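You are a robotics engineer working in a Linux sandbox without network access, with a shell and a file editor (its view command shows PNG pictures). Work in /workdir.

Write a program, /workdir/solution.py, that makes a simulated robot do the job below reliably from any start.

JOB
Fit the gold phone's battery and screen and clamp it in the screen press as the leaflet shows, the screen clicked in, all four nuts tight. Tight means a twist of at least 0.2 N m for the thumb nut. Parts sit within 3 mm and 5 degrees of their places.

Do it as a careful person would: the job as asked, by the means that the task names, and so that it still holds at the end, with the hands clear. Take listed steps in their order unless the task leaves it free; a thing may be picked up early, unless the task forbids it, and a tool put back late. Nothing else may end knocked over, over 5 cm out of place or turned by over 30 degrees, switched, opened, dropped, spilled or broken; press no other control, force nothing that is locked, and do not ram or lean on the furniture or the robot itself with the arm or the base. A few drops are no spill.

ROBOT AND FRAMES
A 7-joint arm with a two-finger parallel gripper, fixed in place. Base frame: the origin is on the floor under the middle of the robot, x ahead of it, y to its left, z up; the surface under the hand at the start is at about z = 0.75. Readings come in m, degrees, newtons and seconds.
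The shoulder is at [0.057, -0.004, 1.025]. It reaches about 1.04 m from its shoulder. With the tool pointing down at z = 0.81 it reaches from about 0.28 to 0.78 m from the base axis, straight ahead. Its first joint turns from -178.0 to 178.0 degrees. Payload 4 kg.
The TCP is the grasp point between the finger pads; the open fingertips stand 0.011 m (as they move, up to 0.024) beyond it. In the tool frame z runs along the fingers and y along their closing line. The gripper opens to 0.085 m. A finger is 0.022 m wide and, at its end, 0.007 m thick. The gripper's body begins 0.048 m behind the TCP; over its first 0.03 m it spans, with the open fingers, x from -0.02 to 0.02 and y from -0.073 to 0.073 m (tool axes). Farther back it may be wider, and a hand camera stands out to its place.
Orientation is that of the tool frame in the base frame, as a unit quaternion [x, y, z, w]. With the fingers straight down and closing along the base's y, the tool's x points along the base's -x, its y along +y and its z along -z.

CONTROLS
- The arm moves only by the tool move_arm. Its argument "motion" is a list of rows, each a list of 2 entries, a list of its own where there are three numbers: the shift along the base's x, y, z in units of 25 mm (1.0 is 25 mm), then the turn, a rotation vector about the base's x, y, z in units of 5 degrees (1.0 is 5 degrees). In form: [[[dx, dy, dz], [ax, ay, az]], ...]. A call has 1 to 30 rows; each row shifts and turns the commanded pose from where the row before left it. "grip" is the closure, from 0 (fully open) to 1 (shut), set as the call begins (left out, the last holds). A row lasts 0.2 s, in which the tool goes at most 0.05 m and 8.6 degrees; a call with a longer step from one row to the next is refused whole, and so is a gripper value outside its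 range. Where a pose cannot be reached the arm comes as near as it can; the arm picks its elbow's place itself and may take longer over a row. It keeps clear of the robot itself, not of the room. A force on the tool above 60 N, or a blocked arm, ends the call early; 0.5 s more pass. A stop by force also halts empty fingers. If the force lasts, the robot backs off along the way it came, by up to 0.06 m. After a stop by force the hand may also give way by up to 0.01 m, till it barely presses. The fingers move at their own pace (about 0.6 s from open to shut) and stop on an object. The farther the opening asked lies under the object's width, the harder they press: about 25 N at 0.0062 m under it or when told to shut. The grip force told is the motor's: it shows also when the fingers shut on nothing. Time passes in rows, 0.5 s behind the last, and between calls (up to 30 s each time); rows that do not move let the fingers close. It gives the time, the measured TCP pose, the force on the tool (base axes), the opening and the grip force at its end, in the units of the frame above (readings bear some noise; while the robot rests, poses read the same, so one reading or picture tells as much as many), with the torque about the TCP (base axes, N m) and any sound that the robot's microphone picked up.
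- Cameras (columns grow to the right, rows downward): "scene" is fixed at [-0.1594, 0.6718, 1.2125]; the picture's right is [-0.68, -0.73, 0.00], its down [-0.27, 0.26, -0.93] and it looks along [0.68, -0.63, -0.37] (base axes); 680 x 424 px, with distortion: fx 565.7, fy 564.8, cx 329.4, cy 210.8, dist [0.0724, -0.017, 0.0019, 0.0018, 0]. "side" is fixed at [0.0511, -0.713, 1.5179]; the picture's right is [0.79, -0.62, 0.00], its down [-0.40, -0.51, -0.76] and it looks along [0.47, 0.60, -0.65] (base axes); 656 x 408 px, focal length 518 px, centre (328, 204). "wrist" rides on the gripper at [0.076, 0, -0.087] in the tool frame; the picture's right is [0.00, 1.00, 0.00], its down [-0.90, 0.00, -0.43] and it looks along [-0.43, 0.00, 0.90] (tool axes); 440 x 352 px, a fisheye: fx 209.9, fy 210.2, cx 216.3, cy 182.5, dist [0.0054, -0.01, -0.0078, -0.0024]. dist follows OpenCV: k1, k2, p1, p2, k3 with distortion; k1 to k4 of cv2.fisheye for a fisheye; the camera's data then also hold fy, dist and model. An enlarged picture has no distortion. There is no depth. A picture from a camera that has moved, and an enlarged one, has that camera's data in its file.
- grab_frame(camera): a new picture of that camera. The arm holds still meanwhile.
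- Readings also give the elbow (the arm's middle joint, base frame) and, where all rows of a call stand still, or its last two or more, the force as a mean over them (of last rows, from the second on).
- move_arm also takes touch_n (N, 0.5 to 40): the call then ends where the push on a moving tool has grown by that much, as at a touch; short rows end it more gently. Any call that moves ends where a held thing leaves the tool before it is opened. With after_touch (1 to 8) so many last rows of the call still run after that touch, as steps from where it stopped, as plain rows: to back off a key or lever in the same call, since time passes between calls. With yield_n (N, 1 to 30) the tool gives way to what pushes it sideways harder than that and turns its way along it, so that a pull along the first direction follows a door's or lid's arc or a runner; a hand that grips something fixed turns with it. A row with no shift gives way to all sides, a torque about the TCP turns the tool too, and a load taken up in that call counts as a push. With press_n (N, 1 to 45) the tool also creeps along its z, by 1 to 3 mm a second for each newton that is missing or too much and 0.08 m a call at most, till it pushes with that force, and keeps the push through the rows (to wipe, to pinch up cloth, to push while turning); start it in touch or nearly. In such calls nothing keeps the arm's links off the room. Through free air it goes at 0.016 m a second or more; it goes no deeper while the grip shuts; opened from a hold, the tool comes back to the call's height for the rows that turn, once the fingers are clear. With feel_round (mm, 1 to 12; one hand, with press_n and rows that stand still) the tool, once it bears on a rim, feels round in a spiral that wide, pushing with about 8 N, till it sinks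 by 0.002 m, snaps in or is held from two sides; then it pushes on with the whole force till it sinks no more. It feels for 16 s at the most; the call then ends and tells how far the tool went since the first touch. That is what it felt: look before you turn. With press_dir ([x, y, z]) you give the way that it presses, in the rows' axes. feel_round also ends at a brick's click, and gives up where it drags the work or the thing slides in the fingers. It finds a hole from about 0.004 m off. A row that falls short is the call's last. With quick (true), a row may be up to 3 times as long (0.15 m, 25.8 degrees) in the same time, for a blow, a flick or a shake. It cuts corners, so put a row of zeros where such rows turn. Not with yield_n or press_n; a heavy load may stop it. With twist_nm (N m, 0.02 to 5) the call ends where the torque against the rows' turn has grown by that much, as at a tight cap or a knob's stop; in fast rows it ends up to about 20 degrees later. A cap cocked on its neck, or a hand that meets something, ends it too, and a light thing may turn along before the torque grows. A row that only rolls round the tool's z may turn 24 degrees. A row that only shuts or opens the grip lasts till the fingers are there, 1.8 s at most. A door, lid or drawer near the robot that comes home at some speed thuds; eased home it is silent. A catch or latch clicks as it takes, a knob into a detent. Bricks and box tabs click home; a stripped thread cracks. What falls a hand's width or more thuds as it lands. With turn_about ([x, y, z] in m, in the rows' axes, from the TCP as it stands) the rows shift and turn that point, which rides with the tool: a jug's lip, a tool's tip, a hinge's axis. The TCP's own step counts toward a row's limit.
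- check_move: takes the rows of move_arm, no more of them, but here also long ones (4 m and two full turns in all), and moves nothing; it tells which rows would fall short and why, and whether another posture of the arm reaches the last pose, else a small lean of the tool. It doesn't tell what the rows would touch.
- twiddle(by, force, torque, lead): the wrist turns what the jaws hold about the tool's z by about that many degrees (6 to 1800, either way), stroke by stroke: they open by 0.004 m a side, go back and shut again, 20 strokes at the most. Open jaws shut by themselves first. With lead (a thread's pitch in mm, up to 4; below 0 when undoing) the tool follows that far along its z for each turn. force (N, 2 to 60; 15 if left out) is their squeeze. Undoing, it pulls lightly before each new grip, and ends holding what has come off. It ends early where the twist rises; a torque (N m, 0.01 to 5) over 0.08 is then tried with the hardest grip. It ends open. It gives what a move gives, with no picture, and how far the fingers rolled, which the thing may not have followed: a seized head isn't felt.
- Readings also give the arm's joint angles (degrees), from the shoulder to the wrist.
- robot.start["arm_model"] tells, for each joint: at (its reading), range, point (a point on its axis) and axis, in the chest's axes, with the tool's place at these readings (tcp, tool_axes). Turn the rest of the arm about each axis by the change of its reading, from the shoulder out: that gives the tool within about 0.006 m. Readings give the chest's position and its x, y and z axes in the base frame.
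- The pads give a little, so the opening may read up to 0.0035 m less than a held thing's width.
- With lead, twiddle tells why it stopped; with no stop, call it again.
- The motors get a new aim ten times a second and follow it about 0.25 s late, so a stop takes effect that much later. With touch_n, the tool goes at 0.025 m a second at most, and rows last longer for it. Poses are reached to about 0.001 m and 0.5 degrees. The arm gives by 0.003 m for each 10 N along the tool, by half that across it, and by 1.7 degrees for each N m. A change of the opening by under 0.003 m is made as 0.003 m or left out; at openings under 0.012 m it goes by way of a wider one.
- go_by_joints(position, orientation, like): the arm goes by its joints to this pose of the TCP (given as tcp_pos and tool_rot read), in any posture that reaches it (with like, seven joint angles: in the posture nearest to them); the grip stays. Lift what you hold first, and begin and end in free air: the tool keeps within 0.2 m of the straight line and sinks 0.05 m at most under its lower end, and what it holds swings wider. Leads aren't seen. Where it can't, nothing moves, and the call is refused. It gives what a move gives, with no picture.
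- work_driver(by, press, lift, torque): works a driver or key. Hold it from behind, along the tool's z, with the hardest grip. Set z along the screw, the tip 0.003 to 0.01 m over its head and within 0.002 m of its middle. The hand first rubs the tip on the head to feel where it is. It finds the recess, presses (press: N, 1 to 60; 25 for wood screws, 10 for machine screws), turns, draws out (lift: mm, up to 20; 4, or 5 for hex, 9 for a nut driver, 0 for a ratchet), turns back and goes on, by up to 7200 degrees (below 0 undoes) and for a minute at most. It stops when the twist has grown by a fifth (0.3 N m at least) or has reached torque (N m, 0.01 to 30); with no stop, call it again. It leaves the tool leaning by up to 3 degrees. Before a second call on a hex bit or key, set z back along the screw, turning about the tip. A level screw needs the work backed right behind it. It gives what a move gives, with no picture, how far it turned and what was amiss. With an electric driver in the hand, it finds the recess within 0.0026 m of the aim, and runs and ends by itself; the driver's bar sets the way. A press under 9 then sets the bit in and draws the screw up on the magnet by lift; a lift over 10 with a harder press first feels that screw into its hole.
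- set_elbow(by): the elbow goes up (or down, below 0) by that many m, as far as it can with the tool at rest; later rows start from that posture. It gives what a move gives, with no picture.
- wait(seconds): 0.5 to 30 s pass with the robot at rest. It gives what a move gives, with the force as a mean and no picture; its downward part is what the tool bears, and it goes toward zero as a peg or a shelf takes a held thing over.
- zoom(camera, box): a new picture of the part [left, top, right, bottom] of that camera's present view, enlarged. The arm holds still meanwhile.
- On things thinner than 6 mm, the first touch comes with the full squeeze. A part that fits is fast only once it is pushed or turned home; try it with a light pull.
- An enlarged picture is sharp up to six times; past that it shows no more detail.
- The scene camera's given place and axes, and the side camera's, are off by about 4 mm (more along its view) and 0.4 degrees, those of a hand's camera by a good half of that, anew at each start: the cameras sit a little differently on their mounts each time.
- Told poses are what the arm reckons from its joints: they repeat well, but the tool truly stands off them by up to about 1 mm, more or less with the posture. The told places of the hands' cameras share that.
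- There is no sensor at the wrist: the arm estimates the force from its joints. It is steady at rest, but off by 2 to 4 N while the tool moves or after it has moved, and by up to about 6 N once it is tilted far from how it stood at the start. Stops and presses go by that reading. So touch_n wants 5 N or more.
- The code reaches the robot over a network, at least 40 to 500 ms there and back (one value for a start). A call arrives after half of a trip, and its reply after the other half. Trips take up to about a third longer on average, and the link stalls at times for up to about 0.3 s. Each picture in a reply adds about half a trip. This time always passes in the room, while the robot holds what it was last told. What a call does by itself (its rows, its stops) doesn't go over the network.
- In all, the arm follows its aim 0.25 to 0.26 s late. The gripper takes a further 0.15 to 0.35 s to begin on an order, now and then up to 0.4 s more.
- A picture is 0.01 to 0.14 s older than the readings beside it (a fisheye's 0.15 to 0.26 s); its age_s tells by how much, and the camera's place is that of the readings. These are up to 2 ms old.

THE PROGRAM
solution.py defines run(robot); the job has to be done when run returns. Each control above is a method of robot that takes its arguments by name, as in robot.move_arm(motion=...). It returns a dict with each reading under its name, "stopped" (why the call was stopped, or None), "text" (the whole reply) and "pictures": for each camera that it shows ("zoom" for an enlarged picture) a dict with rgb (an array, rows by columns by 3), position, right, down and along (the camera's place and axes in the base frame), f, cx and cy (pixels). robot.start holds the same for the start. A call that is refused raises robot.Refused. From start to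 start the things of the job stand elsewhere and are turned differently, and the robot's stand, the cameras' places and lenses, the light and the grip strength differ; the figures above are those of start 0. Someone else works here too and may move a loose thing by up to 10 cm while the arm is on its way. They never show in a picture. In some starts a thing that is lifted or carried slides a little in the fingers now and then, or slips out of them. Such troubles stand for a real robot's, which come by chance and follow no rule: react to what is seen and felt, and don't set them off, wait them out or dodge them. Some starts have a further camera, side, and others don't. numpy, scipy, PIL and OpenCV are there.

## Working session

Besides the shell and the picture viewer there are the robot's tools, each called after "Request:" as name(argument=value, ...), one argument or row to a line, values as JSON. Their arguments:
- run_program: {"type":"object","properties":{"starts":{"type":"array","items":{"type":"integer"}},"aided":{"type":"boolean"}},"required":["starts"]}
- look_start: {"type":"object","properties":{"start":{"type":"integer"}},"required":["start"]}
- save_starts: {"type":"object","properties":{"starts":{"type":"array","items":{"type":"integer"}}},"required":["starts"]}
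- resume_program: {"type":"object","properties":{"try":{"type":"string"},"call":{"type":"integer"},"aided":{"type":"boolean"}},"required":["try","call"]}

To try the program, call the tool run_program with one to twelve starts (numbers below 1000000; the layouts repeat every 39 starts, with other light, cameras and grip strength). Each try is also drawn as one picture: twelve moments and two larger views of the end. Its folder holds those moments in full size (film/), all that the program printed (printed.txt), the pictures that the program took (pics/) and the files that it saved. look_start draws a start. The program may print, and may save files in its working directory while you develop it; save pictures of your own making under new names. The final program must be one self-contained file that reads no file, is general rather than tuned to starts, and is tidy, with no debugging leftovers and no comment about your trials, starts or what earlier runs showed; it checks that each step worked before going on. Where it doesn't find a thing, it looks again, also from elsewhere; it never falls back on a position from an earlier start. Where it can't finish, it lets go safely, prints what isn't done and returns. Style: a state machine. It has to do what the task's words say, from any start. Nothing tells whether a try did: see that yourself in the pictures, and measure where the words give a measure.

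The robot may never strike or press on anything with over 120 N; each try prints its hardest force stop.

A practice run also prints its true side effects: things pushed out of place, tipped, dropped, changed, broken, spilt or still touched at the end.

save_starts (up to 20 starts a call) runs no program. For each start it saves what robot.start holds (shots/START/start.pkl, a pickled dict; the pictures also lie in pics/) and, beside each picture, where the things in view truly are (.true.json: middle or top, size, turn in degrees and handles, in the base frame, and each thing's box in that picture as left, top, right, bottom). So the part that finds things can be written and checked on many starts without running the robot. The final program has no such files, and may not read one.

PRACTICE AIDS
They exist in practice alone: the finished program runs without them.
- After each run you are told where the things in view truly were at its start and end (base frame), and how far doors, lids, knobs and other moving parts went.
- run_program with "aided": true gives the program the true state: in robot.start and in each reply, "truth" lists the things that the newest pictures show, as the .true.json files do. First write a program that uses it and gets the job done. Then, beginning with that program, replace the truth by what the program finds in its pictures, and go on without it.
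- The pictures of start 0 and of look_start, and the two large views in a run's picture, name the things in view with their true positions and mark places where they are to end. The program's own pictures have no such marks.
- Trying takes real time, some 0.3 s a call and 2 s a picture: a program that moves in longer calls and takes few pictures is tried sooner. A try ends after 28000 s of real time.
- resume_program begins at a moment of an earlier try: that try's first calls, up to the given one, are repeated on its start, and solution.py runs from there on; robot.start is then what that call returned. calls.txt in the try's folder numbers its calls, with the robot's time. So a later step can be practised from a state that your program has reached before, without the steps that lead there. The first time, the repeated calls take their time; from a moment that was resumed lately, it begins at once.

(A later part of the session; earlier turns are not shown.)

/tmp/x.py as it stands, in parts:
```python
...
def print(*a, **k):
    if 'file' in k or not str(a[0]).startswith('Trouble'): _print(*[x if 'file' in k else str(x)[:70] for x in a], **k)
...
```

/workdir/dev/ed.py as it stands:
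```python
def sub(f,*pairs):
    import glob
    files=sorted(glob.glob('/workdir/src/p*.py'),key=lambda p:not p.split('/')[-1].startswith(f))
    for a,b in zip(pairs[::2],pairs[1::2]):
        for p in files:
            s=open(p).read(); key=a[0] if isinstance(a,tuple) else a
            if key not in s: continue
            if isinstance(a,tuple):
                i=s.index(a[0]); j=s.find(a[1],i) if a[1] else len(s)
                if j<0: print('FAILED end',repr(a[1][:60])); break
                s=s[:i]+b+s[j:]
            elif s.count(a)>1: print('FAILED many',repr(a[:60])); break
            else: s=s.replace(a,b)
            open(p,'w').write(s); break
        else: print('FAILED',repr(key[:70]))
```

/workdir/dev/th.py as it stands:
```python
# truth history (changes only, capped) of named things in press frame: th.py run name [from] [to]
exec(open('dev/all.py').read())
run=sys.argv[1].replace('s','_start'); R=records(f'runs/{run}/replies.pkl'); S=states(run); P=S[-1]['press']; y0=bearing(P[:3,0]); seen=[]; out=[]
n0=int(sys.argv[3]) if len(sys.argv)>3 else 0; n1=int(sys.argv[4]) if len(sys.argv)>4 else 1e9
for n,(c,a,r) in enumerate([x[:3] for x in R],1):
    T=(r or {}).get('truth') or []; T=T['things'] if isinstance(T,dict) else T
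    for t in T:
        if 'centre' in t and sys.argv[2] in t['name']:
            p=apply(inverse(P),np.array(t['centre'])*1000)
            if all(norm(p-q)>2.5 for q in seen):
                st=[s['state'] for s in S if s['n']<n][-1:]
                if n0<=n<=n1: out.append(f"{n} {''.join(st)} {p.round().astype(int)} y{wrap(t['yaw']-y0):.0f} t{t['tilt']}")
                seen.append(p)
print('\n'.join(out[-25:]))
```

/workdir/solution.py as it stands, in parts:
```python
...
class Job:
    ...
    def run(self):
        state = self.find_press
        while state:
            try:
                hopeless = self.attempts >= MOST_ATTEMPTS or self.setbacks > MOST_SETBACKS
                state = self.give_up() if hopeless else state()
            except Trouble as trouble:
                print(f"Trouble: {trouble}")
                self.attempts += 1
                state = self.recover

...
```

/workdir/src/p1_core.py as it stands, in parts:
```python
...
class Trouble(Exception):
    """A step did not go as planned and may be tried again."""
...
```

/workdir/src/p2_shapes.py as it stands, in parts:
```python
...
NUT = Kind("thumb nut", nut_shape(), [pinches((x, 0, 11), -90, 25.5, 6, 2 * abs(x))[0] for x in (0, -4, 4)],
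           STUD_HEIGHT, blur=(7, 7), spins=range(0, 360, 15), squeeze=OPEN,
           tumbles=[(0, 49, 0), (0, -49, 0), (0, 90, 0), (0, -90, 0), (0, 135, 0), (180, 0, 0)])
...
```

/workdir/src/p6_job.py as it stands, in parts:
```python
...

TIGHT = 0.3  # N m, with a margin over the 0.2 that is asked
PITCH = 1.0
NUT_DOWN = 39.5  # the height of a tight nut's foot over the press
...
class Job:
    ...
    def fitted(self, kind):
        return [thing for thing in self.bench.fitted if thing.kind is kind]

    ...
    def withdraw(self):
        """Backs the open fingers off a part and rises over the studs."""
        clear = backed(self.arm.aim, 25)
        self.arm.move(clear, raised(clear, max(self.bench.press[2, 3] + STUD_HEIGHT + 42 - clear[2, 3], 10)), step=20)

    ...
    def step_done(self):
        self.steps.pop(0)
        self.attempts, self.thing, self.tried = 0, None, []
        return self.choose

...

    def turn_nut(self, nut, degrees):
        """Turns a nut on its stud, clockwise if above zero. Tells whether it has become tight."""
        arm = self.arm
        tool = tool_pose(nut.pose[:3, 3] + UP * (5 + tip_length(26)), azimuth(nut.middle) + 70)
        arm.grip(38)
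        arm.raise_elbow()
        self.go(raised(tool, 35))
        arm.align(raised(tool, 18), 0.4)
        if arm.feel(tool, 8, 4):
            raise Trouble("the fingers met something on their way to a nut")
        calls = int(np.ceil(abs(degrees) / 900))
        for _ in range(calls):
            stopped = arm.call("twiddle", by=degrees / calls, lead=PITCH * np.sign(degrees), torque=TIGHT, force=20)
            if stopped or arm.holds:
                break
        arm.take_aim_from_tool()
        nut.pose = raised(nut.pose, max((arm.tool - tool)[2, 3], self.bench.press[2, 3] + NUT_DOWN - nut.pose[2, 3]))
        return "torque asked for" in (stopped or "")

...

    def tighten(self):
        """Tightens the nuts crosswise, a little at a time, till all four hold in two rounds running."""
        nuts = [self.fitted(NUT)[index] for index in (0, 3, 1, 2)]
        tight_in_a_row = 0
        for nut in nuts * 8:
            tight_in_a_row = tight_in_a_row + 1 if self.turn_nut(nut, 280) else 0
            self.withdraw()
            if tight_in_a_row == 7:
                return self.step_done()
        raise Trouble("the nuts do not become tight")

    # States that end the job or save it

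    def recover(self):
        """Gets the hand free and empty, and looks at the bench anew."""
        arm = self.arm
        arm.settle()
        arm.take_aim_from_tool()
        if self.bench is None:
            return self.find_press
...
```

Request:
resume_program(
  try="024_start81",
  call=1079,
  aided=true,
)

```text
start 81: the program ran to its end; ended at 3363 s after 259 calls; force stops 0; side effects: none; picture: runs/028_start81/film.png
truly, at the start (base frame, m): corner stop middle [0.437, -0.146, 0.762], turned -137.0 degrees; corner stop middle [0.393, -0.024, 0.765], turned 11.0 degrees; corner stop middle [0.477, -0.21, 0.762], turned -59.0 degrees; corner stop middle [0.401, -0.236, 0.762], turned -89.0 degrees; silicone pad middle [0.495, 0.039, 0.763], turned -89.0 degrees; phone body middle [0.583, 0.04, 0.765], turned -89.0 degrees; slim battery middle [0.665, 0.041, 0.763], turned -89.0 degrees; rubber cushion middle [0.522, -0.38, 0.764], turned -90.0 degrees; pressure plate middle [0.61, -0.38, 0.765], turned -90.0 degrees; clamp bar middle [0.489, -0.538, 0.758], turned 165.0 degrees; clamp bar middle [0.685, -0.526, 0.759], turned -142.0 degrees; phone screen middle [0.436, -0.38, 0.762], turned -90.0 degrees; thumb nut middle [0.688, -0.106, 0.758], turned -4.0 degrees; thumb nut middle [0.415, -0.073, 0.758], turned 74.0 degrees; thumb nut middle [0.682, 0.175, 0.761], turned -72.0 degrees; thumb nut middle [0.578, -0.062, 0.758], turned 0.0 degrees
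truly, at the end (base frame, m): corner stop middle [0.611, -0.234, 0.776], turned 90.0 degrees; corner stop middle [0.555, -0.115, 0.776], turned -90.0 degrees; corner stop middle [0.611, -0.115, 0.776], turned -179.0 degrees; corner stop middle [0.556, -0.235, 0.776], turned -1.0 degrees; silicone pad middle [0.583, -0.175, 0.765], turned -90.0 degrees; phone body middle [0.583, -0.175, 0.771], turned -90.0 degrees; rubber cushion middle [0.583, -0.175, 0.779], turned -90.0 degrees; pressure plate middle [0.583, -0.175, 0.787], turned 90.0 degrees; clamp bar middle [0.583, -0.203, 0.797], turned -90.0 degrees; clamp bar middle [0.583, -0.146, 0.797], turned 90.0 degrees; thumb nut middle [0.631, -0.147, 0.811], turned -177.0 degrees; thumb nut middle [0.631, -0.203, 0.811], turned -110.0 degrees; thumb nut middle [0.535, -0.203, 0.811], turned 78.0 degrees; thumb nut middle [0.535, -0.147, 0.811], turned -31.0 degrees; leaflet middle [0.819, -0.175, 0.883], turned -90.0 degrees; parts mat middle [0.558, -0.415, 0.755], turned -90.0 degrees
.12: r2 n0* .16: r2 n1* .2: r2 n2* .25: r2 n6* | .12: r2 n0* .16: r1 n1* .2: r2 n5* .25: r2 n7* | .12: r1 n9* .16: r1 n2* .2: r1 n2* .25: r2 n4* | .12: r2 n-1* .16: r2 n2* .2: r2 n3* .25: r2 n5* []
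.45: r60 n35 | .45: r60 n38 | .45: r60 n39 | .45: r60 n36 []
.2: r21 n2* .25: r2 n9* .3: r2 n8* .35: r2 n10* .4: r60 n13 | .2: r22 n6* .25: r1 n7* .3: r1 n12* .35: r2 n8* .4: r60 n8 | .2: r2 n2* .25: r2 n4* .3: r1 n5* .35: r2 n7* .4: r2 n8* | .2: r36 n25* .25: r2 n4* .3: r2 n9* .35: r2 n10* .4: r60 n2 []
.6: r200 n21 | .6: r200 n28 | .6: r200 n37 | .6: r200 n17 []
.9: r200 n36 | .9: r200 n0 | .9: r200 n40 | .9: r200 n0 []
```

```bash
cd /workdir && export OMP_NUM_THREADS=1
for f in runs/02[2345]*/log.txt; do grep -A12 '== pick fit thumb' $f | grep -o -E 'g2[456]\.[0-9]/[0-9.]+' | head -1 | cut -d/ -f2; done | sort -n | tr '\n' ' '; cat > /tmp/e.py <<'E'
exec(open('dev/ed.py').read())
sub('p6', "TIGHT = 0.3  # N m, with a margin over the 0.2 that is asked\n", "TIGHT, MOST_TWIST = 0.27, 0.5  # N m. The first has a margin over the 0.2 that is asked.\n",
'''    def turn_nut(self, nut, degrees):
        """Turns a nut on its stud, clockwise if above zero. Tells whether it has become tight."""
''', '''    def turn_nut(self, nut, degrees, twist=TIGHT, squeeze=20):
        """Turns a nut on its stud, clockwise if above zero. Tells whether it has withstood a twist."""
''', """lead=PITCH * np.sign(degrees), torque=TIGHT, force=20)""", """lead=PITCH * np.sign(degrees), torque=twist,
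                               force=squeeze)""",
('''    def tighten(self):''', '''    # States that end the job'''), '''    def turn_crosswise(self, *how):
        """Turns all four nuts, each after the one across from it. Tells whether all have withstood the twist."""
        withstood = []
        for index in (0, 3, 1, 2):
            withstood.append(self.turn_nut(self.fitted(NUT)[index], *how))
            self.withdraw()
        return all(withstood)

    def tighten(self):
        """Tightens the nuts a little at a time, at last as hard as the fingers can, and then tries each."""
        for _ in range(4):
            if self.turn_crosswise(280):
                break
        for _ in range(2):
            self.turn_crosswise(120, MOST_TWIST, 60)
        if not self.turn_crosswise(90):
            self.setbacks += 1
            raise Trouble("the nuts do not become tight")
        return self.step_done()

''')
E
python /tmp/e.py; python dev/names.py; grep -n -B3 -A6 "States that end" src/p6_job.py
```

```text
24.6 25.5 25.9 26.2 27.3 27.7 27.8 28.7 28.9 29.3 30.8 30.9 31.0 32.0 32.1 32.5 32.7 32.9 32.9 33.0 33.6 33.8 34.1 34.5 35.3 36.1 37.7 38.9 39.7 40.8 41.8 42.5 43.1 43.2 43.6 44.8 undefined ['refusal', 'trouble']
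unused ['_', '__init__'] []
long []
453-            raise Trouble("the nuts do not become tight")
454-        return self.step_done()
455-
456:    # States that end the job or save it
457-
458-    def recover(self):
459-        """Gets the hand free and empty, and looks at the bench anew."""
460-        arm = self.arm
461-        arm.settle()
462-        arm.take_aim_from_tool()
```

```bash
cd /workdir && export OMP_NUM_THREADS=1 && sed -i 's/TIGHT, MOST_TWIST = 0.27, 0.5 /TIGHT, MOST_TWIST = 0.25, 0.4 /' src/p6_job.py && awk '/fit battery/{f=1} /fit screen/{f=0} f' runs/025_start42/log.txt | grep -E 'POSE|SPOT battery|TROUBLE in carry' | sed -E 's/ prior \([^)]*\) ->//' | cut -c1-72 | head -26; python dev/th.py 025s42 battery | head -5; awk '/fit screen/{f=1} /fit cushion/{f=0} f' runs/025_start52/log.txt | grep -E 'POSE|TROUBLE in carry' | cut -c1-120 | head -10;  python dev/th.py 025s52 screen | head -5
```

```text
  POSE battery (216.0 -81.7 -2.5|0.0 -0.0 0.7) 0.82 1.00 0.5s
!! TROUBLE in carry synthetic drop
  POSE battery (97.6 -26.8 0.5|0.0 0.0 86.7) 0.29 0.90 2.9s
  SPOT battery 0.27@104,-112 0.23@104,-48 0.20@34,-116 0.20@96,-84 0.20@
  SPOT battery 0.34@86,-32 0.20@338,-128 0.19@42,-64 0.17@122,-108 0.16@
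  SPOT battery 0.44@-362,-36 0.38@-362,48 0.37@-360,198 0.36@-106,-98 0.
  POSE battery (-366.3 -1.2 -15.2|-0.0 0.0 90.0) 0.15 0.62 3.6s
  SPOT battery 0.31@98,-28 0.20@112,40 0.19@50,-76 0.15@44,-130 0.15@102
  SPOT battery 0.26@90,-108 0.19@46,-70 0.18@46,-128 0.16@78,-70 0.15@10
  SPOT battery 0.40@-360,46 0.37@-360,-56 0.34@-104,-100 0.31@-360,-8 0.
  POSE battery (-369.3 -6.2 -0.3|-19.3 -1.6 -90.3) 0.48 0.50 2.4s
  SPOT battery 0.45@98,-30 0.21@102,-110 0.18@354,-134 0.16@86,-74 0.15@
  SPOT battery 0.28@92,-100 0.21@52,0 0.21@54,-60 0.18@34,-80 0.18@84,-6
  SPOT battery 0.47@-358,198 0.44@-360,38 0.32@-100,-118 0.30@-114,2 0.2
  POSE battery (-340.9 219.9 22.5|0.0 0.0 0.7) 0.52 0.50 4.1s
  SPOT battery 0.21@356,-134 0.18@56,-72 0.17@88,-76 0.17@104,-102 0.17@
  SPOT battery 0.25@120,-110 0.24@28,-100 0.21@344,-132 0.19@38,-72 0.18
  SPOT battery 0.44@-362,194 0.39@-362,44 0.37@-364,146 0.36@-362,-52 0.
  POSE battery (-418.3 141.5 -1.1|-0.0 -0.0 179.7) 0.42 0.40 3.8s
  SPOT battery 0.44@98,-32 0.19@86,-74 0.19@354,-134 0.18@96,-110 0.16@5
  SPOT battery 0.36@90,-34 0.26@94,-102 0.22@350,-132 0.18@80,-68 0.16@4
  SPOT battery 0.37@2,-46 0.34@-102,-100 0.34@-360,-54 0.33@-360,0 0.31@
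  POSE battery (104.1 -29.6 1.7|0.8 26.1 0.8) 0.87 1.00 0.9s
  POSE battery (216.4 -82.3 -3.1|-0.0 -0.0 0.5) 0.86 1.00 0.8s
  POSE battery (-8.2 6.3 8.1|2.7 3.1 0.3) 0.89 1.00 1.0s
1  [216 -82  -1] y-179 t0
505 pick [216 -82  40] y-179 t1
506 carry [ 94 -33  65] y-180 t1
507 carry [105 -30   3] y-179 t26
711 pick [105 -30  43] y-179 t26
  POSE screen prior (-196.4 166.2 -2.2|0.0 0.0 0.0) -> (-194.6 165.4 -2.4|-0.0 0.0 -0.3) 0.94 1.00 0.8s
!! TROUBLE in carry synthetic drop
  POSE screen prior (-32.9 28.0 46.2|-0.2 0.2 0.2) -> (-9.8 -2.9 54.0|-31.5 13.4 122.8) 0.25 0.78 3.7s
  POSE screen prior (-196.3 -8.4 -2.2|0.0 0.0 0.0) -> (-152.8 -9.5 2.4|-0.0 -0.0 -179.8) 0.19 0.23 2.9s
  POSE screen prior (-196.2 -6.2 -2.2|0.0 0.0 180.0) -> (-195.5 -9.1 6.6|0.0 -0.0 179.7) 0.13 0.82 2.9s
  POSE screen prior (-196.4 -8.3 -2.2|0.0 0.0 180.0) -> (-195.6 -7.6 5.9|0.0 0.0 179.7) 0.11 0.91 5.1s
  POSE screen prior (-196.2 -6.3 -2.2|0.0 0.0 180.0) -> (-196.6 -9.0 7.4|0.0 0.0 179.7) 0.11 0.87 4.6s
  POSE screen prior (-73.4 68.4 48.8|0.0 0.0 -30.0) -> (-69.4 66.9 20.9|-5.9 -33.1 -26.8) 0.93 1.00 4.0s
  POSE screen prior (-0.0 0.5 13.0|0.0 0.0 0.4) -> (-0.5 -0.1 13.1|0.0 0.0 0.3) 0.92 0.98 1.4s
1  [-193  166   -2] y-180 t0
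532 pick [-193  166   38] y-180 t2
533 carry [-64  56  89] y-180 t2
534 carry [-69  68  21] y153 t34
738 pick [-70  67  61] y153 t33
```

```bash
cd /workdir && export OMP_NUM_THREADS=1 && cat > /tmp/e.py <<'E'
exec(open('dev/ed.py').read())
sub('p6', """            except Trouble as trouble:
                print(f"Trouble: {trouble}")
                self.attempts += 1
""", """            except (Trouble, ValueError) as trouble:  # a fit that has nothing to go on gives a ValueError
                print(f"Trouble: {trouble}")
                self.attempts += 1
""")
E
python /tmp/e.py; python dev/names.py; cat src/p*.py > solution.py; python -m py_compile solution.py; wc -l solution.py; grep -n -E "open\(|truth|pickle|time\." solution.py; cp -r src src_old8; md5sum solution.py
```

```text
undefined ['refusal', 'trouble']
unused ['_', '__init__'] []
long []
2008 solution.py
0cf6297ace6f0f9e4e93376e20f7d44c  solution.py
```

Request:
run_program(
  starts=[20,21,22,23,24,25,26,27,28,29],
  aided=false,
)

```text
start 20: the program ran to its end; ended at 2935 s after 1189 calls; force stops 0; side effects: none; picture: runs/029_start20/film.png
truly, at the start (base frame, m): corner stop middle [0.695, 0.098, 0.765], turned -3.0 degrees; corner stop middle [0.459, -0.142, 0.762], turned 174.0 degrees; corner stop middle [0.402, -0.101, 0.762], turned -124.0 degrees; corner stop middle [0.389, -0.198, 0.762], turned 99.0 degrees; silicone pad middle [0.506, 0.035, 0.763], turned -90.0 degrees; phone body middle [0.594, 0.035, 0.765], turned -90.0 degrees; slim battery middle [0.676, 0.035, 0.763], turned -90.0 degrees; rubber cushion middle [0.522, -0.38, 0.764], turned -90.0 degrees; pressure plate middle [0.61, -0.38, 0.765], turned -90.0 degrees; clamp bar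 middle [0.482, -0.533, 0.759], turned 4.0 degrees; clamp bar middle [0.567, -0.513, 0.759], turned 116.0 degrees; phone screen middle [0.436, -0.38, 0.762], turned -90.0 degrees; thumb nut middle [0.527, 0.184, 0.761], turned -20.0 degrees; thumb nut middle [0.365, 0.154, 0.758], turned -86.0 degrees; thumb nut middle [0.388, 0.056, 0.758], turned 177.0 degrees; thumb nut middle [0.784, 0.093, 0.758], turned 21.0 degrees
truly, at the end (base frame, m): corner stop middle [0.555, -0.234, 0.776], turned 0.0 degrees; corner stop middle [0.611, -0.115, 0.776], turned 179.0 degrees; corner stop middle [0.555, -0.115, 0.776], turned -90.0 degrees; corner stop middle [0.611, -0.234, 0.776], turned 89.0 degrees; silicone pad middle [0.582, -0.174, 0.765], turned -90.0 degrees; phone body middle [0.583, -0.174, 0.771], turned -90.0 degrees; slim battery middle [0.576, -0.182, 0.771], turned -90.0 degrees; rubber cushion middle [0.583, -0.175, 0.779], turned -89.0 degrees; pressure plate middle [0.584, -0.175, 0.787], turned -90.0 degrees; clamp bar middle [0.584, -0.203, 0.797], turned 90.0 degrees; clamp bar middle [0.583, -0.146, 0.797], turned 90.0 degrees; phone screen middle [0.583, -0.174, 0.775], turned -90.0 degrees; thumb nut middle [0.631, -0.203, 0.811], turned 74.0 degrees; thumb nut middle [0.535, -0.203, 0.811], turned 99.0 degrees; thumb nut middle [0.535, -0.147, 0.811], turned -29.0 degrees; thumb nut middle [0.631, -0.147, 0.811], turned -7.0 degrees
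Trouble: the thumb nut is not seen where it was expected
Trouble: the thumb nut is not seen where it was expected
Trouble: the thumb nut is not seen where it was expected
The phone is assembled and clamped, and all four nuts are tight.

start 21: the program ran to its end; ended at 2716 s after 1088 calls; force stops 0; side effects: none; picture: runs/029_start21/film.png
truly, at the start (base frame, m): corner stop middle [0.483, 0.172, 0.765], turned 21.0 degrees; corner stop middle [0.501, -0.165, 0.762], turned 153.0 degrees; corner stop middle [0.41, -0.088, 0.762], turned 162.0 degrees; corner stop middle [0.72, 0.168, 0.765], turned -35.0 degrees; silicone pad middle [0.556, 0.085, 0.763], turned -90.0 degrees; phone body middle [0.644, 0.085, 0.765], turned -90.0 degrees; slim battery middle [0.726, 0.085, 0.763], turned -90.0 degrees; rubber cushion middle [0.572, -0.33, 0.764], turned -90.0 degrees; pressure plate middle [0.66, -0.33, 0.765], turned -90.0 degrees; clamp bar middle [0.729, -0.422, 0.759], turned -95.0 degrees; clamp bar middle [0.58, -0.503, 0.756], turned 95.0 degrees; phone screen middle [0.486, -0.33, 0.762], turned -90.0 degrees; thumb nut middle [0.417, 0.101, 0.758], turned 59.0 degrees; thumb nut middle [0.731, -0.057, 0.758], turned -24.0 degrees; thumb nut middle [0.626, 0.191, 0.761], turned 67.0 degrees; thumb nut middle [0.788, 0.149, 0.758], turned 17.0 degrees
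truly, at the end (base frame, m): corner stop middle [0.605, -0.185, 0.776], turned -1.0 degrees; corner stop middle [0.66, -0.065, 0.776], turned 178.0 degrees; corner stop middle [0.661, -0.185, 0.776], turned 89.0 degrees; corner stop middle [0.605, -0.065, 0.776], turned -90.0 degrees; silicone pad middle [0.633, -0.124, 0.765], turned -90.0 degrees; phone body middle [0.633, -0.124, 0.771], turned -90.0 degrees; slim battery middle [0.626, -0.133, 0.771], turned -90.0 degrees; rubber cushion middle [0.633, -0.125, 0.779], turned -90.0 degrees; pressure plate middle [0.633, -0.125, 0.787], turned -89.0 degrees; clamp bar middle [0.633, -0.096, 0.797], turned 90.0 degrees; clamp bar middle [0.633, -0.153, 0.797], turned 90.0 degrees; phone screen middle [0.633, -0.124, 0.775], turned -90.0 degrees; thumb nut middle [0.585, -0.097, 0.811], turned -172.0 degrees; thumb nut middle [0.681, -0.097, 0.811], turned -48.0 degrees; thumb nut middle [0.585, -0.153, 0.811], turned -155.0 degrees; thumb nut middle [0.681, -0.153, 0.811], turned -7.0 degrees
The phone is assembled and clamped, and all four nuts are tight.

start 22: the program ran to its end; ended at 2679 s after 1120 calls; force stops 0; side effects: none; picture: runs/029_start22/film.png
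truly, at the start (base frame, m): corner stop middle [0.35, 0.135, 0.765], turned -112.0 degrees; corner stop middle [0.516, 0.234, 0.764], turned 48.0 degrees; corner stop middle [0.616, 0.185, 0.765], turned -168.0 degrees; corner stop middle [0.635, -0.031, 0.762], turned -3.0 degrees; silicone pad middle [0.456, 0.085, 0.763], turned -90.0 degrees; phone body middle [0.544, 0.085, 0.765], turned -90.0 degrees; slim battery middle [0.626, 0.085, 0.763], turned -90.0 degrees; rubber cushion middle [0.472, -0.33, 0.764], turned -90.0 degrees; pressure plate middle [0.56, -0.33, 0.765], turned -90.0 degrees; clamp bar middle [0.409, -0.178, 0.756], turned -70.0 degrees; clamp bar middle [0.671, -0.446, 0.759], turned 100.0 degrees; phone screen middle [0.386, -0.33, 0.762], turned -90.0 degrees; thumb nut middle [0.675, 0.218, 0.76], turned 50.0 degrees; thumb nut middle [0.372, -0.1, 0.758], turned 55.0 degrees; thumb nut middle [0.325, 0.034, 0.758], turned 137.0 degrees; thumb nut middle [0.4, -0.048, 0.758], turned -80.0 degrees
truly, at the end (base frame, m): corner stop middle [0.505, -0.065, 0.776], turned -90.0 degrees; corner stop middle [0.506, -0.184, 0.776], turned 0.0 degrees; corner stop middle [0.561, -0.184, 0.776], turned 89.0 degrees; corner stop middle [0.561, -0.065, 0.776], turned 180.0 degrees; silicone pad middle [0.533, -0.124, 0.765], turned -90.0 degrees; phone body middle [0.534, -0.124, 0.772], turned -90.0 degrees; slim battery middle [0.527, -0.132, 0.771], turned -89.0 degrees; rubber cushion middle [0.533, -0.124, 0.779], turned -89.0 degrees; pressure plate middle [0.533, -0.125, 0.787], turned -90.0 degrees; clamp bar middle [0.533, -0.096, 0.797], turned -90.0 degrees; clamp bar middle [0.534, -0.153, 0.797], turned 90.0 degrees;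 phone screen middle [0.534, -0.124, 0.775], turned -90.0 degrees; thumb nut middle [0.485, -0.153, 0.811], turned -120.0 degrees; thumb nut middle [0.581, -0.153, 0.811], turned 165.0 degrees; thumb nut middle [0.485, -0.097, 0.811], turned -20.0 degrees; thumb nut middle [0.581, -0.097, 0.811], turned 46.0 degrees
The phone is assembled and clamped, and all four nuts are tight.

start 23: the program ran to its end; ended at 2672 s after 1201 calls; force stops 0; side effects: none; picture: runs/029_start23/film.png
truly, at the start (base frame, m): corner stop middle [0.554, 0.129, 0.765], turned -172.0 degrees; corner stop middle [0.483, 0.109, 0.763], turned 104.0 degrees; corner stop middle [0.553, -0.138, 0.762], turned 79.0 degrees; corner stop middle [0.727, 0.205, 0.762], turned 86.0 degrees; silicone pad middle [0.606, 0.035, 0.763], turned -90.0 degrees; phone body middle [0.694, 0.035, 0.765], turned -90.0 degrees; slim battery middle [0.776, 0.035, 0.763], turned -90.0 degrees; rubber cushion middle [0.622, -0.38, 0.764], turned -90.0 degrees; pressure plate middle [0.71, -0.38, 0.765], turned -90.0 degrees; clamp bar middle [0.709, -0.496, 0.759], turned -68.0 degrees; clamp bar middle [0.478, -0.39, 0.756], turned -1.0 degrees; phone screen middle [0.536, -0.38, 0.762], turned -90.0 degrees; thumb nut middle [0.488, -0.029, 0.761], turned 156.0 degrees; thumb nut middle [0.683, -0.061, 0.758], turned -36.0 degrees; thumb nut middle [0.87, 0.096, 0.758], turned 9.0 degrees; thumb nut middle [0.782, -0.086, 0.758], turned 2.0 degrees
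truly, at the end (base frame, m): corner stop middle [0.711, -0.234, 0.776], turned 90.0 degrees; corner stop middle [0.655, -0.115, 0.776], turned -91.0 degrees; corner stop middle [0.711, -0.115, 0.776], turned -180.0 degrees; corner stop middle [0.656, -0.235, 0.776], turned -1.0 degrees; silicone pad middle [0.683, -0.175, 0.765], turned -90.0 degrees; phone body middle [0.683, -0.175, 0.772], turned -90.0 degrees; slim battery middle [0.676, -0.183, 0.771], turned -89.0 degrees; rubber cushion middle [0.683, -0.175, 0.779], turned -90.0 degrees; pressure plate middle [0.683, -0.174, 0.787], turned -90.0 degrees; clamp bar middle [0.683, -0.203, 0.797], turned -90.0 degrees; clamp bar middle [0.683, -0.146, 0.797], turned 90.0 degrees; phone screen middle [0.683, -0.175, 0.775], turned -89.0 degrees; thumb nut middle [0.635, -0.147, 0.811], turned -93.0 degrees; thumb nut middle [0.731, -0.203, 0.811], turned 94.0 degrees; thumb nut middle [0.635, -0.203, 0.811], turned 174.0 degrees; thumb nut middle [0.731, -0.147, 0.811], turned 14.0 degrees
The phone is assembled and clamped, and all four nuts are tight.

start 24: the program ran to its end; ended at 2788 s after 1185 calls; force stops 0; side effects: none; picture: runs/029_start24/film.png
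truly, at the start (base frame, m): corner stop middle [0.374, 0.06, 0.762], turned 105.0 degrees; corner stop middle [0.452, 0.256, 0.762], turned 93.0 degrees; corner stop middle [0.523, 0.206, 0.765], turned 133.0 degrees; corner stop middle [0.423, -0.138, 0.762], turned 174.0 degrees; silicone pad middle [0.506, 0.085, 0.763], turned -90.0 degrees; phone body middle [0.594, 0.085, 0.765], turned -90.0 degrees; slim battery middle [0.676, 0.085, 0.763], turned -90.0 degrees; rubber cushion middle [0.522, -0.33, 0.764], turned -90.0 degrees; pressure plate middle [0.61, -0.33, 0.765], turned -90.0 degrees; clamp bar middle [0.418, -0.454, 0.759], turned -124.0 degrees; clamp bar middle [0.448, -0.24, 0.756], turned 96.0 degrees; phone screen middle [0.436, -0.33, 0.762], turned -90.0 degrees; thumb nut middle [0.403, 0.16, 0.761], turned -59.0 degrees; thumb nut middle [0.683, 0.006, 0.761], turned 163.0 degrees; thumb nut middle [0.427, 0.015, 0.761], turned 68.0 degrees; thumb nut middle [0.475, -0.184, 0.758], turned -4.0 degrees
truly, at the end (base frame, m): corner stop middle [0.611, -0.184, 0.776], turned 90.0 degrees; corner stop middle [0.556, -0.184, 0.776], turned 0.0 degrees; corner stop middle [0.555, -0.065, 0.776], turned -89.0 degrees; corner stop middle [0.611, -0.065, 0.776], turned 179.0 degrees; silicone pad middle [0.583, -0.125, 0.765], turned -90.0 degrees; phone body middle [0.583, -0.125, 0.772], turned -90.0 degrees; slim battery middle [0.576, -0.133, 0.772], turned -90.0 degrees; rubber cushion middle [0.583, -0.124, 0.78], turned -90.0 degrees; pressure plate middle [0.583, -0.124, 0.787], turned -90.0 degrees; clamp bar middle [0.584, -0.153, 0.797], turned -90.0 degrees; clamp bar middle [0.583, -0.096, 0.797], turned 90.0 degrees;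 phone screen middle [0.583, -0.125, 0.775], turned -90.0 degrees; thumb nut middle [0.535, -0.153, 0.812], turned -78.0 degrees; thumb nut middle [0.631, -0.097, 0.811], turned 50.0 degrees; thumb nut middle [0.535, -0.097, 0.812], turned 76.0 degrees; thumb nut middle [0.631, -0.153, 0.811], turned 178.0 degrees
Trouble: a move was stopped in row 17: the held thing left the tool
Trouble: the clamp bar is not seen where it was expected
Trouble: the clamp bar is not seen where it was expected
Trouble: the clamp bar is not seen where it was expected
Trouble: the clamp bar is not seen where it was expected
Trouble: the clamp bar is not seen where it was expected
The phone is assembled and clamped, and all four nuts are tight.

start 25: the program ran to its end; ended at 3131 s after 1194 calls; force stops 0; side effects: none; picture: runs/029_start25/film.png
truly, at the start (base frame, m): corner stop middle [0.392, 0.162, 0.765], turned 61.0 degrees; corner stop middle [0.439, -0.183, 0.762], turned -54.0 degrees; corner stop middle [0.548, 0.156, 0.765], turned -36.0 degrees; corner stop middle [0.658, -0.182, 0.762], turned 158.0 degrees; silicone pad middle [0.489, 0.04, 0.763], turned -90.0 degrees; phone body middle [0.577, 0.039, 0.765], turned -90.0 degrees; slim battery middle [0.659, 0.039, 0.763], turned -90.0 degrees; rubber cushion middle [0.522, -0.38, 0.764], turned -90.0 degrees; pressure plate middle [0.61, -0.38, 0.765], turned -90.0 degrees; clamp bar middle [0.408, -0.53, 0.759], turned 131.0 degrees; clamp bar middle [0.717, -0.422, 0.759], turned 101.0 degrees; phone screen middle [0.436, -0.38, 0.762], turned -90.0 degrees; thumb nut middle [0.745, 0.087, 0.758], turned -11.0 degrees; thumb nut middle [0.443, -0.066, 0.758], turned 123.0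 degrees; thumb nut middle [0.47, -0.121, 0.758], turned 3.0 degrees; thumb nut middle [0.868, 0.13, 0.758], turned -26.0 degrees
truly, at the end (base frame, m): corner stop middle [0.556, -0.235, 0.776], turned -1.0 degrees; corner stop middle [0.611, -0.234, 0.776], turned 89.0 degrees; corner stop middle [0.556, -0.115, 0.776], turned -89.0 degrees; corner stop middle [0.611, -0.115, 0.776], turned 179.0 degrees; silicone pad middle [0.583, -0.174, 0.765], turned -90.0 degrees; phone body middle [0.583, -0.174, 0.772], turned -90.0 degrees; slim battery middle [0.576, -0.182, 0.771], turned -90.0 degrees; rubber cushion middle [0.583, -0.175, 0.779], turned -90.0 degrees; pressure plate middle [0.584, -0.174, 0.787], turned -90.0 degrees; clamp bar middle [0.584, -0.203, 0.797], turned 90.0 degrees; clamp bar middle [0.583, -0.146, 0.797], turned -90.0 degrees; phone screen middle [0.583, -0.174, 0.775], turned -90.0 degrees; thumb nut middle [0.535, -0.147, 0.811], turned 20.0 degrees; thumb nut middle [0.631, -0.203, 0.811], turned -102.0 degrees; thumb nut middle [0.631, -0.147, 0.811], turned 132.0 degrees; thumb nut middle [0.535, -0.203, 0.811], turned -170.0 degrees
Trouble: a move was stopped in row 4: the held thing left the tool
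The phone is assembled and clamped, and all four nuts are tight.

start 26: the program ran to its end; ended at 2705 s after 1091 calls; force stops 0; side effects: none; picture: runs/029_start26/film.png
truly, at the start (base frame, m): corner stop middle [0.424, 0.223, 0.762], turned 32.0 degrees; corner stop middle [0.445, -0.034, 0.762], turned -95.0 degrees; corner stop middle [0.532, 0.043, 0.762], turned -20.0 degrees; corner stop middle [0.479, -0.103, 0.762], turned 103.0 degrees; silicone pad middle [0.556, 0.185, 0.763], turned -90.0 degrees; phone body middle [0.644, 0.185, 0.765], turned -90.0 degrees; slim battery middle [0.726, 0.185, 0.763], turned -90.0 degrees; rubber cushion middle [0.572, -0.23, 0.764], turned -90.0 degrees; pressure plate middle [0.66, -0.23, 0.765], turned -90.0 degrees; clamp bar middle [0.665, -0.388, 0.758], turned -98.0 degrees; clamp bar middle [0.778, -0.303, 0.759], turned 113.0 degrees; phone screen middle [0.486, -0.23, 0.762], turned -90.0 degrees; thumb nut middle [0.444, 0.329, 0.76], turned -174.0 degrees; thumb nut middle [0.501, 0.312, 0.761], turned 104.0 degrees; thumb nut middle [0.496, -0.018, 0.758], turned -47.0 degrees; thumb nut middle [0.6, 0.087, 0.758], turned 26.0 degrees
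truly, at the end (base frame, m): corner stop middle [0.605, -0.085, 0.776], turned 0.0 degrees; corner stop middle [0.605, 0.035, 0.776], turned -90.0 degrees; corner stop middle [0.66, 0.035, 0.776], turned 179.0 degrees; corner stop middle [0.661, -0.084, 0.776], turned 89.0 degrees; silicone pad middle [0.633, -0.025, 0.765], turned -90.0 degrees; phone body middle [0.633, -0.024, 0.772], turned -90.0 degrees; slim battery middle [0.626, -0.032, 0.771], turned -90.0 degrees; rubber cushion middle [0.633, -0.025, 0.779], turned -90.0 degrees; pressure plate middle [0.633, -0.025, 0.787], turned -90.0 degrees; clamp bar middle [0.633, -0.053, 0.797], turned -90.0 degrees; clamp bar middle [0.633, 0.003, 0.797], turned 90.0 degrees; phone screen middle [0.633, -0.024, 0.775], turned -90.0 degrees; thumb nut middle [0.585, -0.053, 0.811], turned -11.0 degrees; thumb nut middle [0.585, 0.003, 0.811], turned -86.0 degrees; thumb nut middle [0.681, -0.053, 0.811], turned 78.0 degrees; thumb nut middle [0.681, 0.003, 0.811], turned 132.0 degrees
Trouble: a move was stopped in row 4: the held thing left the tool
The phone is assembled and clamped, and all four nuts are tight.

start 27: the program ran to its end; ended at 2511 s after 1141 calls; force stops 0; side effects: none; picture: runs/029_start27/film.png
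truly, at the start (base frame, m): corner stop middle [0.704, 0.253, 0.765], turned -15.0 degrees; corner stop middle [0.428, 0.243, 0.762], turned -179.0 degrees; corner stop middle [0.466, -0.053, 0.762], turned 96.0 degrees; corner stop middle [0.729, 0.04, 0.762], turned 92.0 degrees; silicone pad middle [0.556, 0.135, 0.763], turned -90.0 degrees; phone body middle [0.644, 0.135, 0.765], turned -90.0 degrees; slim battery middle [0.726, 0.135, 0.763], turned -90.0 degrees; rubber cushion middle [0.572, -0.28, 0.764], turned -90.0 degrees; pressure plate middle [0.66, -0.28, 0.765], turned -90.0 degrees; clamp bar middle [0.479, -0.389, 0.759], turned 81.0 degrees; clamp bar middle [0.728, -0.404, 0.759], turned 120.0 degrees; phone screen middle [0.486, -0.28, 0.762], turned -90.0 degrees; thumb nut middle [0.417, 0.111, 0.758], turned 84.0 degrees; thumb nut middle [0.835, 0.176, 0.758], turned -111.0 degrees; thumb nut middle [0.618, 0.259, 0.761], turned -145.0 degrees; thumb nut middle [0.43, 0.181, 0.758], turned -132.0 degrees
truly, at the end (base frame, m): corner stop middle [0.605, -0.015, 0.776], turned -90.0 degrees; corner stop middle [0.605, -0.134, 0.776], turned 0.0 degrees; corner stop middle [0.661, -0.134, 0.776], turned 90.0 degrees; corner stop middle [0.661, -0.015, 0.776], turned 179.0 degrees; silicone pad middle [0.633, -0.075, 0.765], turned -90.0 degrees; phone body middle [0.633, -0.075, 0.772], turned -90.0 degrees; slim battery middle [0.627, -0.083, 0.771], turned -90.0 degrees; rubber cushion middle [0.632, -0.074, 0.779], turned -90.0 degrees; pressure plate middle [0.633, -0.075, 0.787], turned -90.0 degrees; clamp bar middle [0.633, -0.103, 0.797], turned 90.0 degrees; clamp bar middle [0.633, -0.046, 0.797], turned -90.0 degrees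; phone screen middle [0.633, -0.075, 0.775], turned -90.0 degrees; thumb nut middle [0.681, -0.103, 0.811], turned -160.0 degrees; thumb nut middle [0.681, -0.047, 0.811], turned -54.0 degrees; thumb nut middle [0.585, -0.103, 0.811], turned 35.0 degrees; thumb nut middle [0.585, -0.047, 0.811], turned 28.0 degrees
Trouble: the corner stop no longer lies where it was measured
The phone is assembled and clamped, and all four nuts are tight.

start 28: the program ran to its end; ended at 2549 s after 1108 calls; force stops 0; side effects: none; picture: runs/029_start28/film.png
truly, at the start (base frame, m): corner stop middle [0.266, 0.468, 0.762], turned -59.0 degrees; corner stop middle [0.339, 0.153, 0.762], turned 87.0 degrees; corner stop middle [0.373, 0.548, 0.765], turned 110.0 degrees; corner stop middle [0.442, 0.085, 0.762], turned -44.0 degrees; silicone pad middle [0.333, 0.312, 0.763], turned -45.0 degrees; phone body middle [0.395, 0.374, 0.765], turned -45.0 degrees; slim battery middle [0.453, 0.432, 0.763], turned -45.0 degrees; rubber cushion middle [0.634, 0.011, 0.764], turned -43.0 degrees; pressure plate middle [0.693, 0.075, 0.765], turned -43.0 degrees; clamp bar middle [0.779, -0.065, 0.758], turned 75.0 degrees; clamp bar middle [0.835, 0.104, 0.759], turned -34.0 degrees; phone screen middle [0.575, -0.052, 0.762], turned -43.0 degrees; thumb nut middle [0.406, 0.153, 0.758], turned -47.0 degrees; thumb nut middle [0.293, 0.214, 0.761], turned -173.0 degrees; thumb nut middle [0.235, 0.38, 0.761], turned -154.0 degrees; thumb nut middle [0.533, 0.606, 0.758], turned 63.0 degrees
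truly, at the end (base frame, m): corner stop middle [0.474, 0.24, 0.776], turned -45.0 degrees; corner stop middle [0.598, 0.195, 0.776], turned 134.0 degrees; corner stop middle [0.559, 0.156, 0.776], turned 44.0 degrees; corner stop middle [0.513, 0.28, 0.776], turned -137.0 degrees; silicone pad middle [0.536, 0.218, 0.765], turned -45.0 degrees; phone body middle [0.535, 0.218, 0.771], turned -45.0 degrees; slim battery middle [0.536, 0.207, 0.771], turned -45.0 degrees; rubber cushion middle [0.536, 0.218, 0.779], turned -45.0 degrees; pressure plate middle [0.536, 0.218, 0.787], turned -44.0 degrees; clamp bar middle [0.556, 0.198, 0.797], turned 135.0 degrees; clamp bar middle [0.516, 0.238, 0.797], turned 135.0 degrees; phone screen middle [0.535, 0.218, 0.775], turned -45.0 degrees; thumb nut middle [0.55, 0.272, 0.811], turned 44.0 degrees; thumb nut middle [0.59, 0.232, 0.811], turned -69.0 degrees; thumb nut middle [0.482, 0.204, 0.811], turned 42.0 degrees; thumb nut middle [0.522, 0.164, 0.811], turned 148.0 degrees
The phone is assembled and clamped, and all four nuts are tight.

start 29: the program ran to its end; ended at 2407 s after 1060 calls; force stops 0; side effects: none; picture: runs/029_start29/film.png
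truly, at the start (base frame, m): corner stop middle [0.418, -0.08, 0.762], turned 6.0 degrees; corner stop middle [0.407, 0.091, 0.765], turned -57.0 degrees; corner stop middle [0.517, -0.08, 0.762], turned -67.0 degrees; corner stop middle [0.465, -0.079, 0.762], turned -168.0 degrees; silicone pad middle [0.506, 0.035, 0.763], turned -90.0 degrees; phone body middle [0.594, 0.035, 0.765], turned -90.0 degrees; slim battery middle [0.676, 0.035, 0.763], turned -90.0 degrees; rubber cushion middle [0.522, -0.38, 0.764], turned -90.0 degrees; pressure plate middle [0.61, -0.38, 0.765], turned -90.0 degrees; clamp bar middle [0.385, -0.487, 0.756], turned -2.0 degrees; clamp bar middle [0.647, -0.547, 0.758], turned -127.0 degrees; phone screen middle [0.436, -0.38, 0.762], turned -90.0 degrees; thumb nut middle [0.431, -0.013, 0.761], turned 112.0 degrees; thumb nut middle [0.608, 0.193, 0.758], turned -139.0 degrees; thumb nut middle [0.682, -0.077, 0.758], turned -161.0 degrees; thumb nut middle [0.704, 0.124, 0.761], turned -164.0 degrees
truly, at the end (base frame, m): corner stop middle [0.555, -0.115, 0.776], turned -90.0 degrees; corner stop middle [0.555, -0.235, 0.776], turned 0.0 degrees; corner stop middle [0.611, -0.115, 0.776], turned 180.0 degrees; corner stop middle [0.611, -0.234, 0.776], turned 90.0 degrees; silicone pad middle [0.583, -0.174, 0.765], turned -90.0 degrees; phone body middle [0.584, -0.175, 0.772], turned -90.0 degrees; slim battery middle [0.576, -0.184, 0.771], turned -90.0 degrees; rubber cushion middle [0.583, -0.174, 0.779], turned -90.0 degrees; pressure plate middle [0.583, -0.174, 0.787], turned -90.0 degrees; clamp bar middle [0.583, -0.146, 0.797], turned 90.0 degrees; clamp bar middle [0.583, -0.203, 0.797], turned -90.0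 degrees; phone screen middle [0.584, -0.175, 0.775], turned -89.0 degrees; thumb nut middle [0.631, -0.203, 0.811], turned -95.0 degrees; thumb nut middle [0.535, -0.203, 0.811], turned 63.0 degrees; thumb nut middle [0.631, -0.147, 0.811], turned 32.0 degrees; thumb nut middle [0.535, -0.147, 0.811], turned 11.0 degrees
The phone is assembled and clamped, and all four nuts are tight.
```

```bash
cd /workdir && md5sum solution.py && wc -l solution.py && python -c "import ast;ast.parse(open('solution.py').read());print('ok')" && grep -nE "open\(|pickle|truth|imwrite|\.save\(|np\.load|imread" solution.py; ls runs | tail -12; ls runs/029_start20; sed -n 1,40p solution.py
```

```text
0cf6297ace6f0f9e4e93376e20f7d44c  solution.py
2008 solution.py
ok
027_start81
028_start81
029_start20
029_start21
029_start22
029_start23
029_start24
029_start25
029_start26
029_start27
029_start28
029_start29
calls.txt
film
film.png
pics
printed.txt
solution.py
"""Fits a phone's battery and screen and clamps the phone in the screen press.

Lengths are in mm, angles in degrees, and a pose is a 4 x 4 matrix.
"""
import itertools
from collections import namedtuple

import cv2
import numpy as np
from scipy import ndimage
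from scipy.optimize import least_squares
from scipy.spatial import cKDTree
from scipy.spatial.transform import Rotation

TABLE_Z = 750.0
MAT_Z = TABLE_Z + 3.0
RISER_Z = MAT_Z + 8.0
PRESS_HEIGHT, PEG_HEIGHT, STOP_HEIGHT, STUD_HEIGHT = 14.0, 8.0, 24.0, 48.0
OPEN = 85.0


class Trouble(Exception):
    """A step did not go as planned and may be tried again."""


# ---------------------------------------------------------------- geometry

UP = np.array([0.0, 0.0, 1.0])


def norm(v):
    return float(np.linalg.norm(v))


def unit(v):
    v = np.asarray(v, float)
    return v / np.maximum(np.linalg.norm(v, axis=-1, keepdims=True), 1e-9)


def wrap(angle):
```

```bash
cd /workdir && for d in runs/029_start*; do echo "== $d"; cat $d/printed.txt | tail -30; done
```

```text
== runs/029_start20
Trouble: the thumb nut is not seen where it was expected
Trouble: the thumb nut is not seen where it was expected
Trouble: the thumb nut is not seen where it was expected
The phone is assembled and clamped, and all four nuts are tight.
== runs/029_start21
The phone is assembled and clamped, and all four nuts are tight.
== runs/029_start22
The phone is assembled and clamped, and all four nuts are tight.
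== runs/029_start23
The phone is assembled and clamped, and all four nuts are tight.
== runs/029_start24
Trouble: a move was stopped in row 17: the held thing left the tool
Trouble: the clamp bar is not seen where it was expected
Trouble: the clamp bar is not seen where it was expected
Trouble: the clamp bar is not seen where it was expected
Trouble: the clamp bar is not seen where it was expected
Trouble: the clamp bar is not seen where it was expected
The phone is assembled and clamped, and all four nuts are tight.
== runs/029_start25
Trouble: a move was stopped in row 4: the held thing left the tool
The phone is assembled and clamped, and all four nuts are tight.
== runs/029_start26
Trouble: a move was stopped in row 4: the held thing left the tool
The phone is assembled and clamped, and all four nuts are tight.
== runs/029_start27
Trouble: the corner stop no longer lies where it was measured
The phone is assembled and clamped, and all four nuts are tight.
== runs/029_start28
The phone is assembled and clamped, and all four nuts are tight.
== runs/029_start29
The phone is assembled and clamped, and all four nuts are tight.
```

View /workdir/runs/029_start20/film.png

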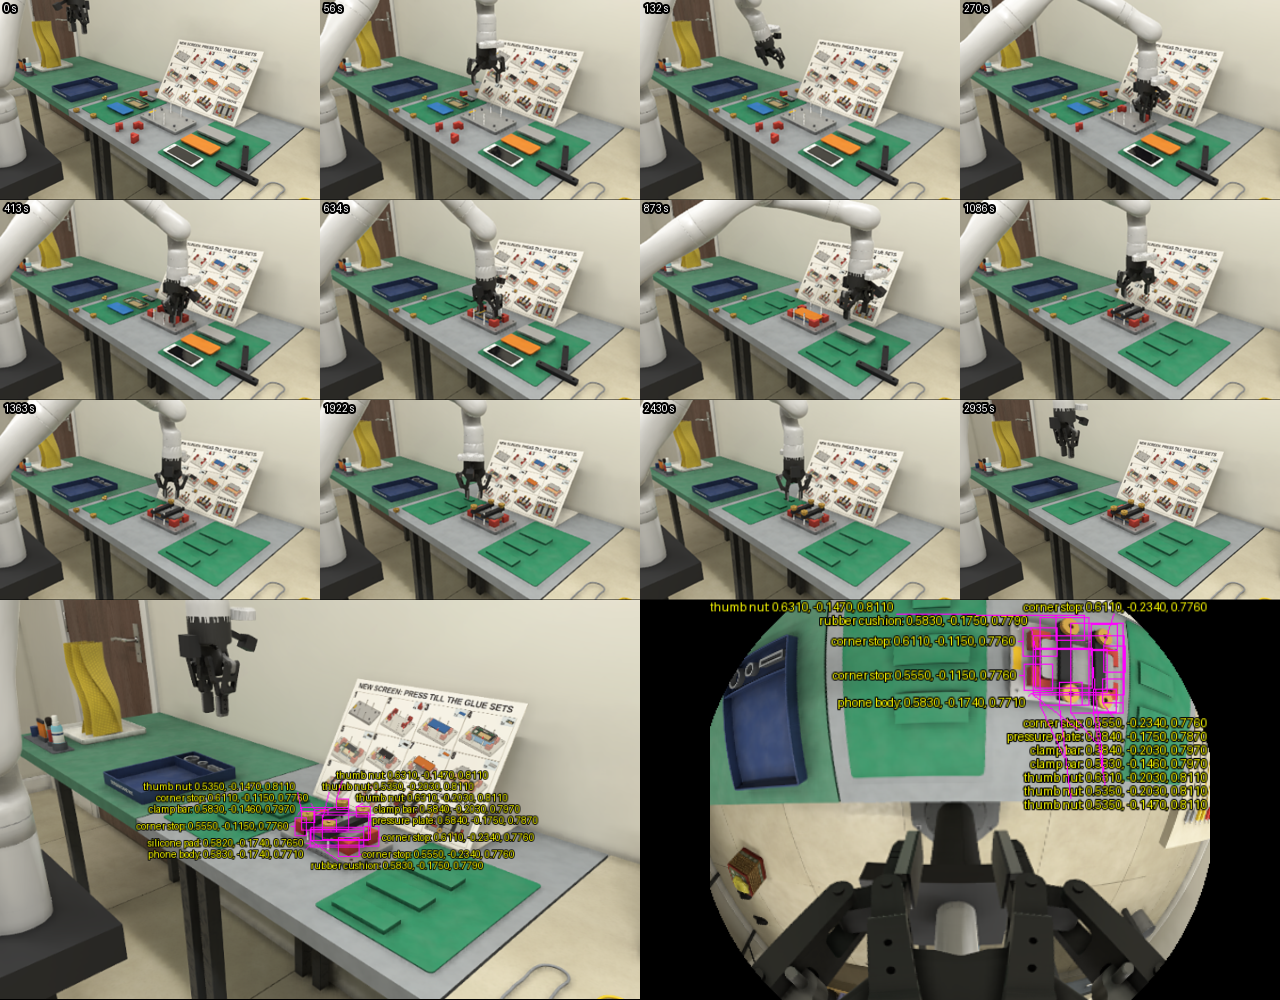

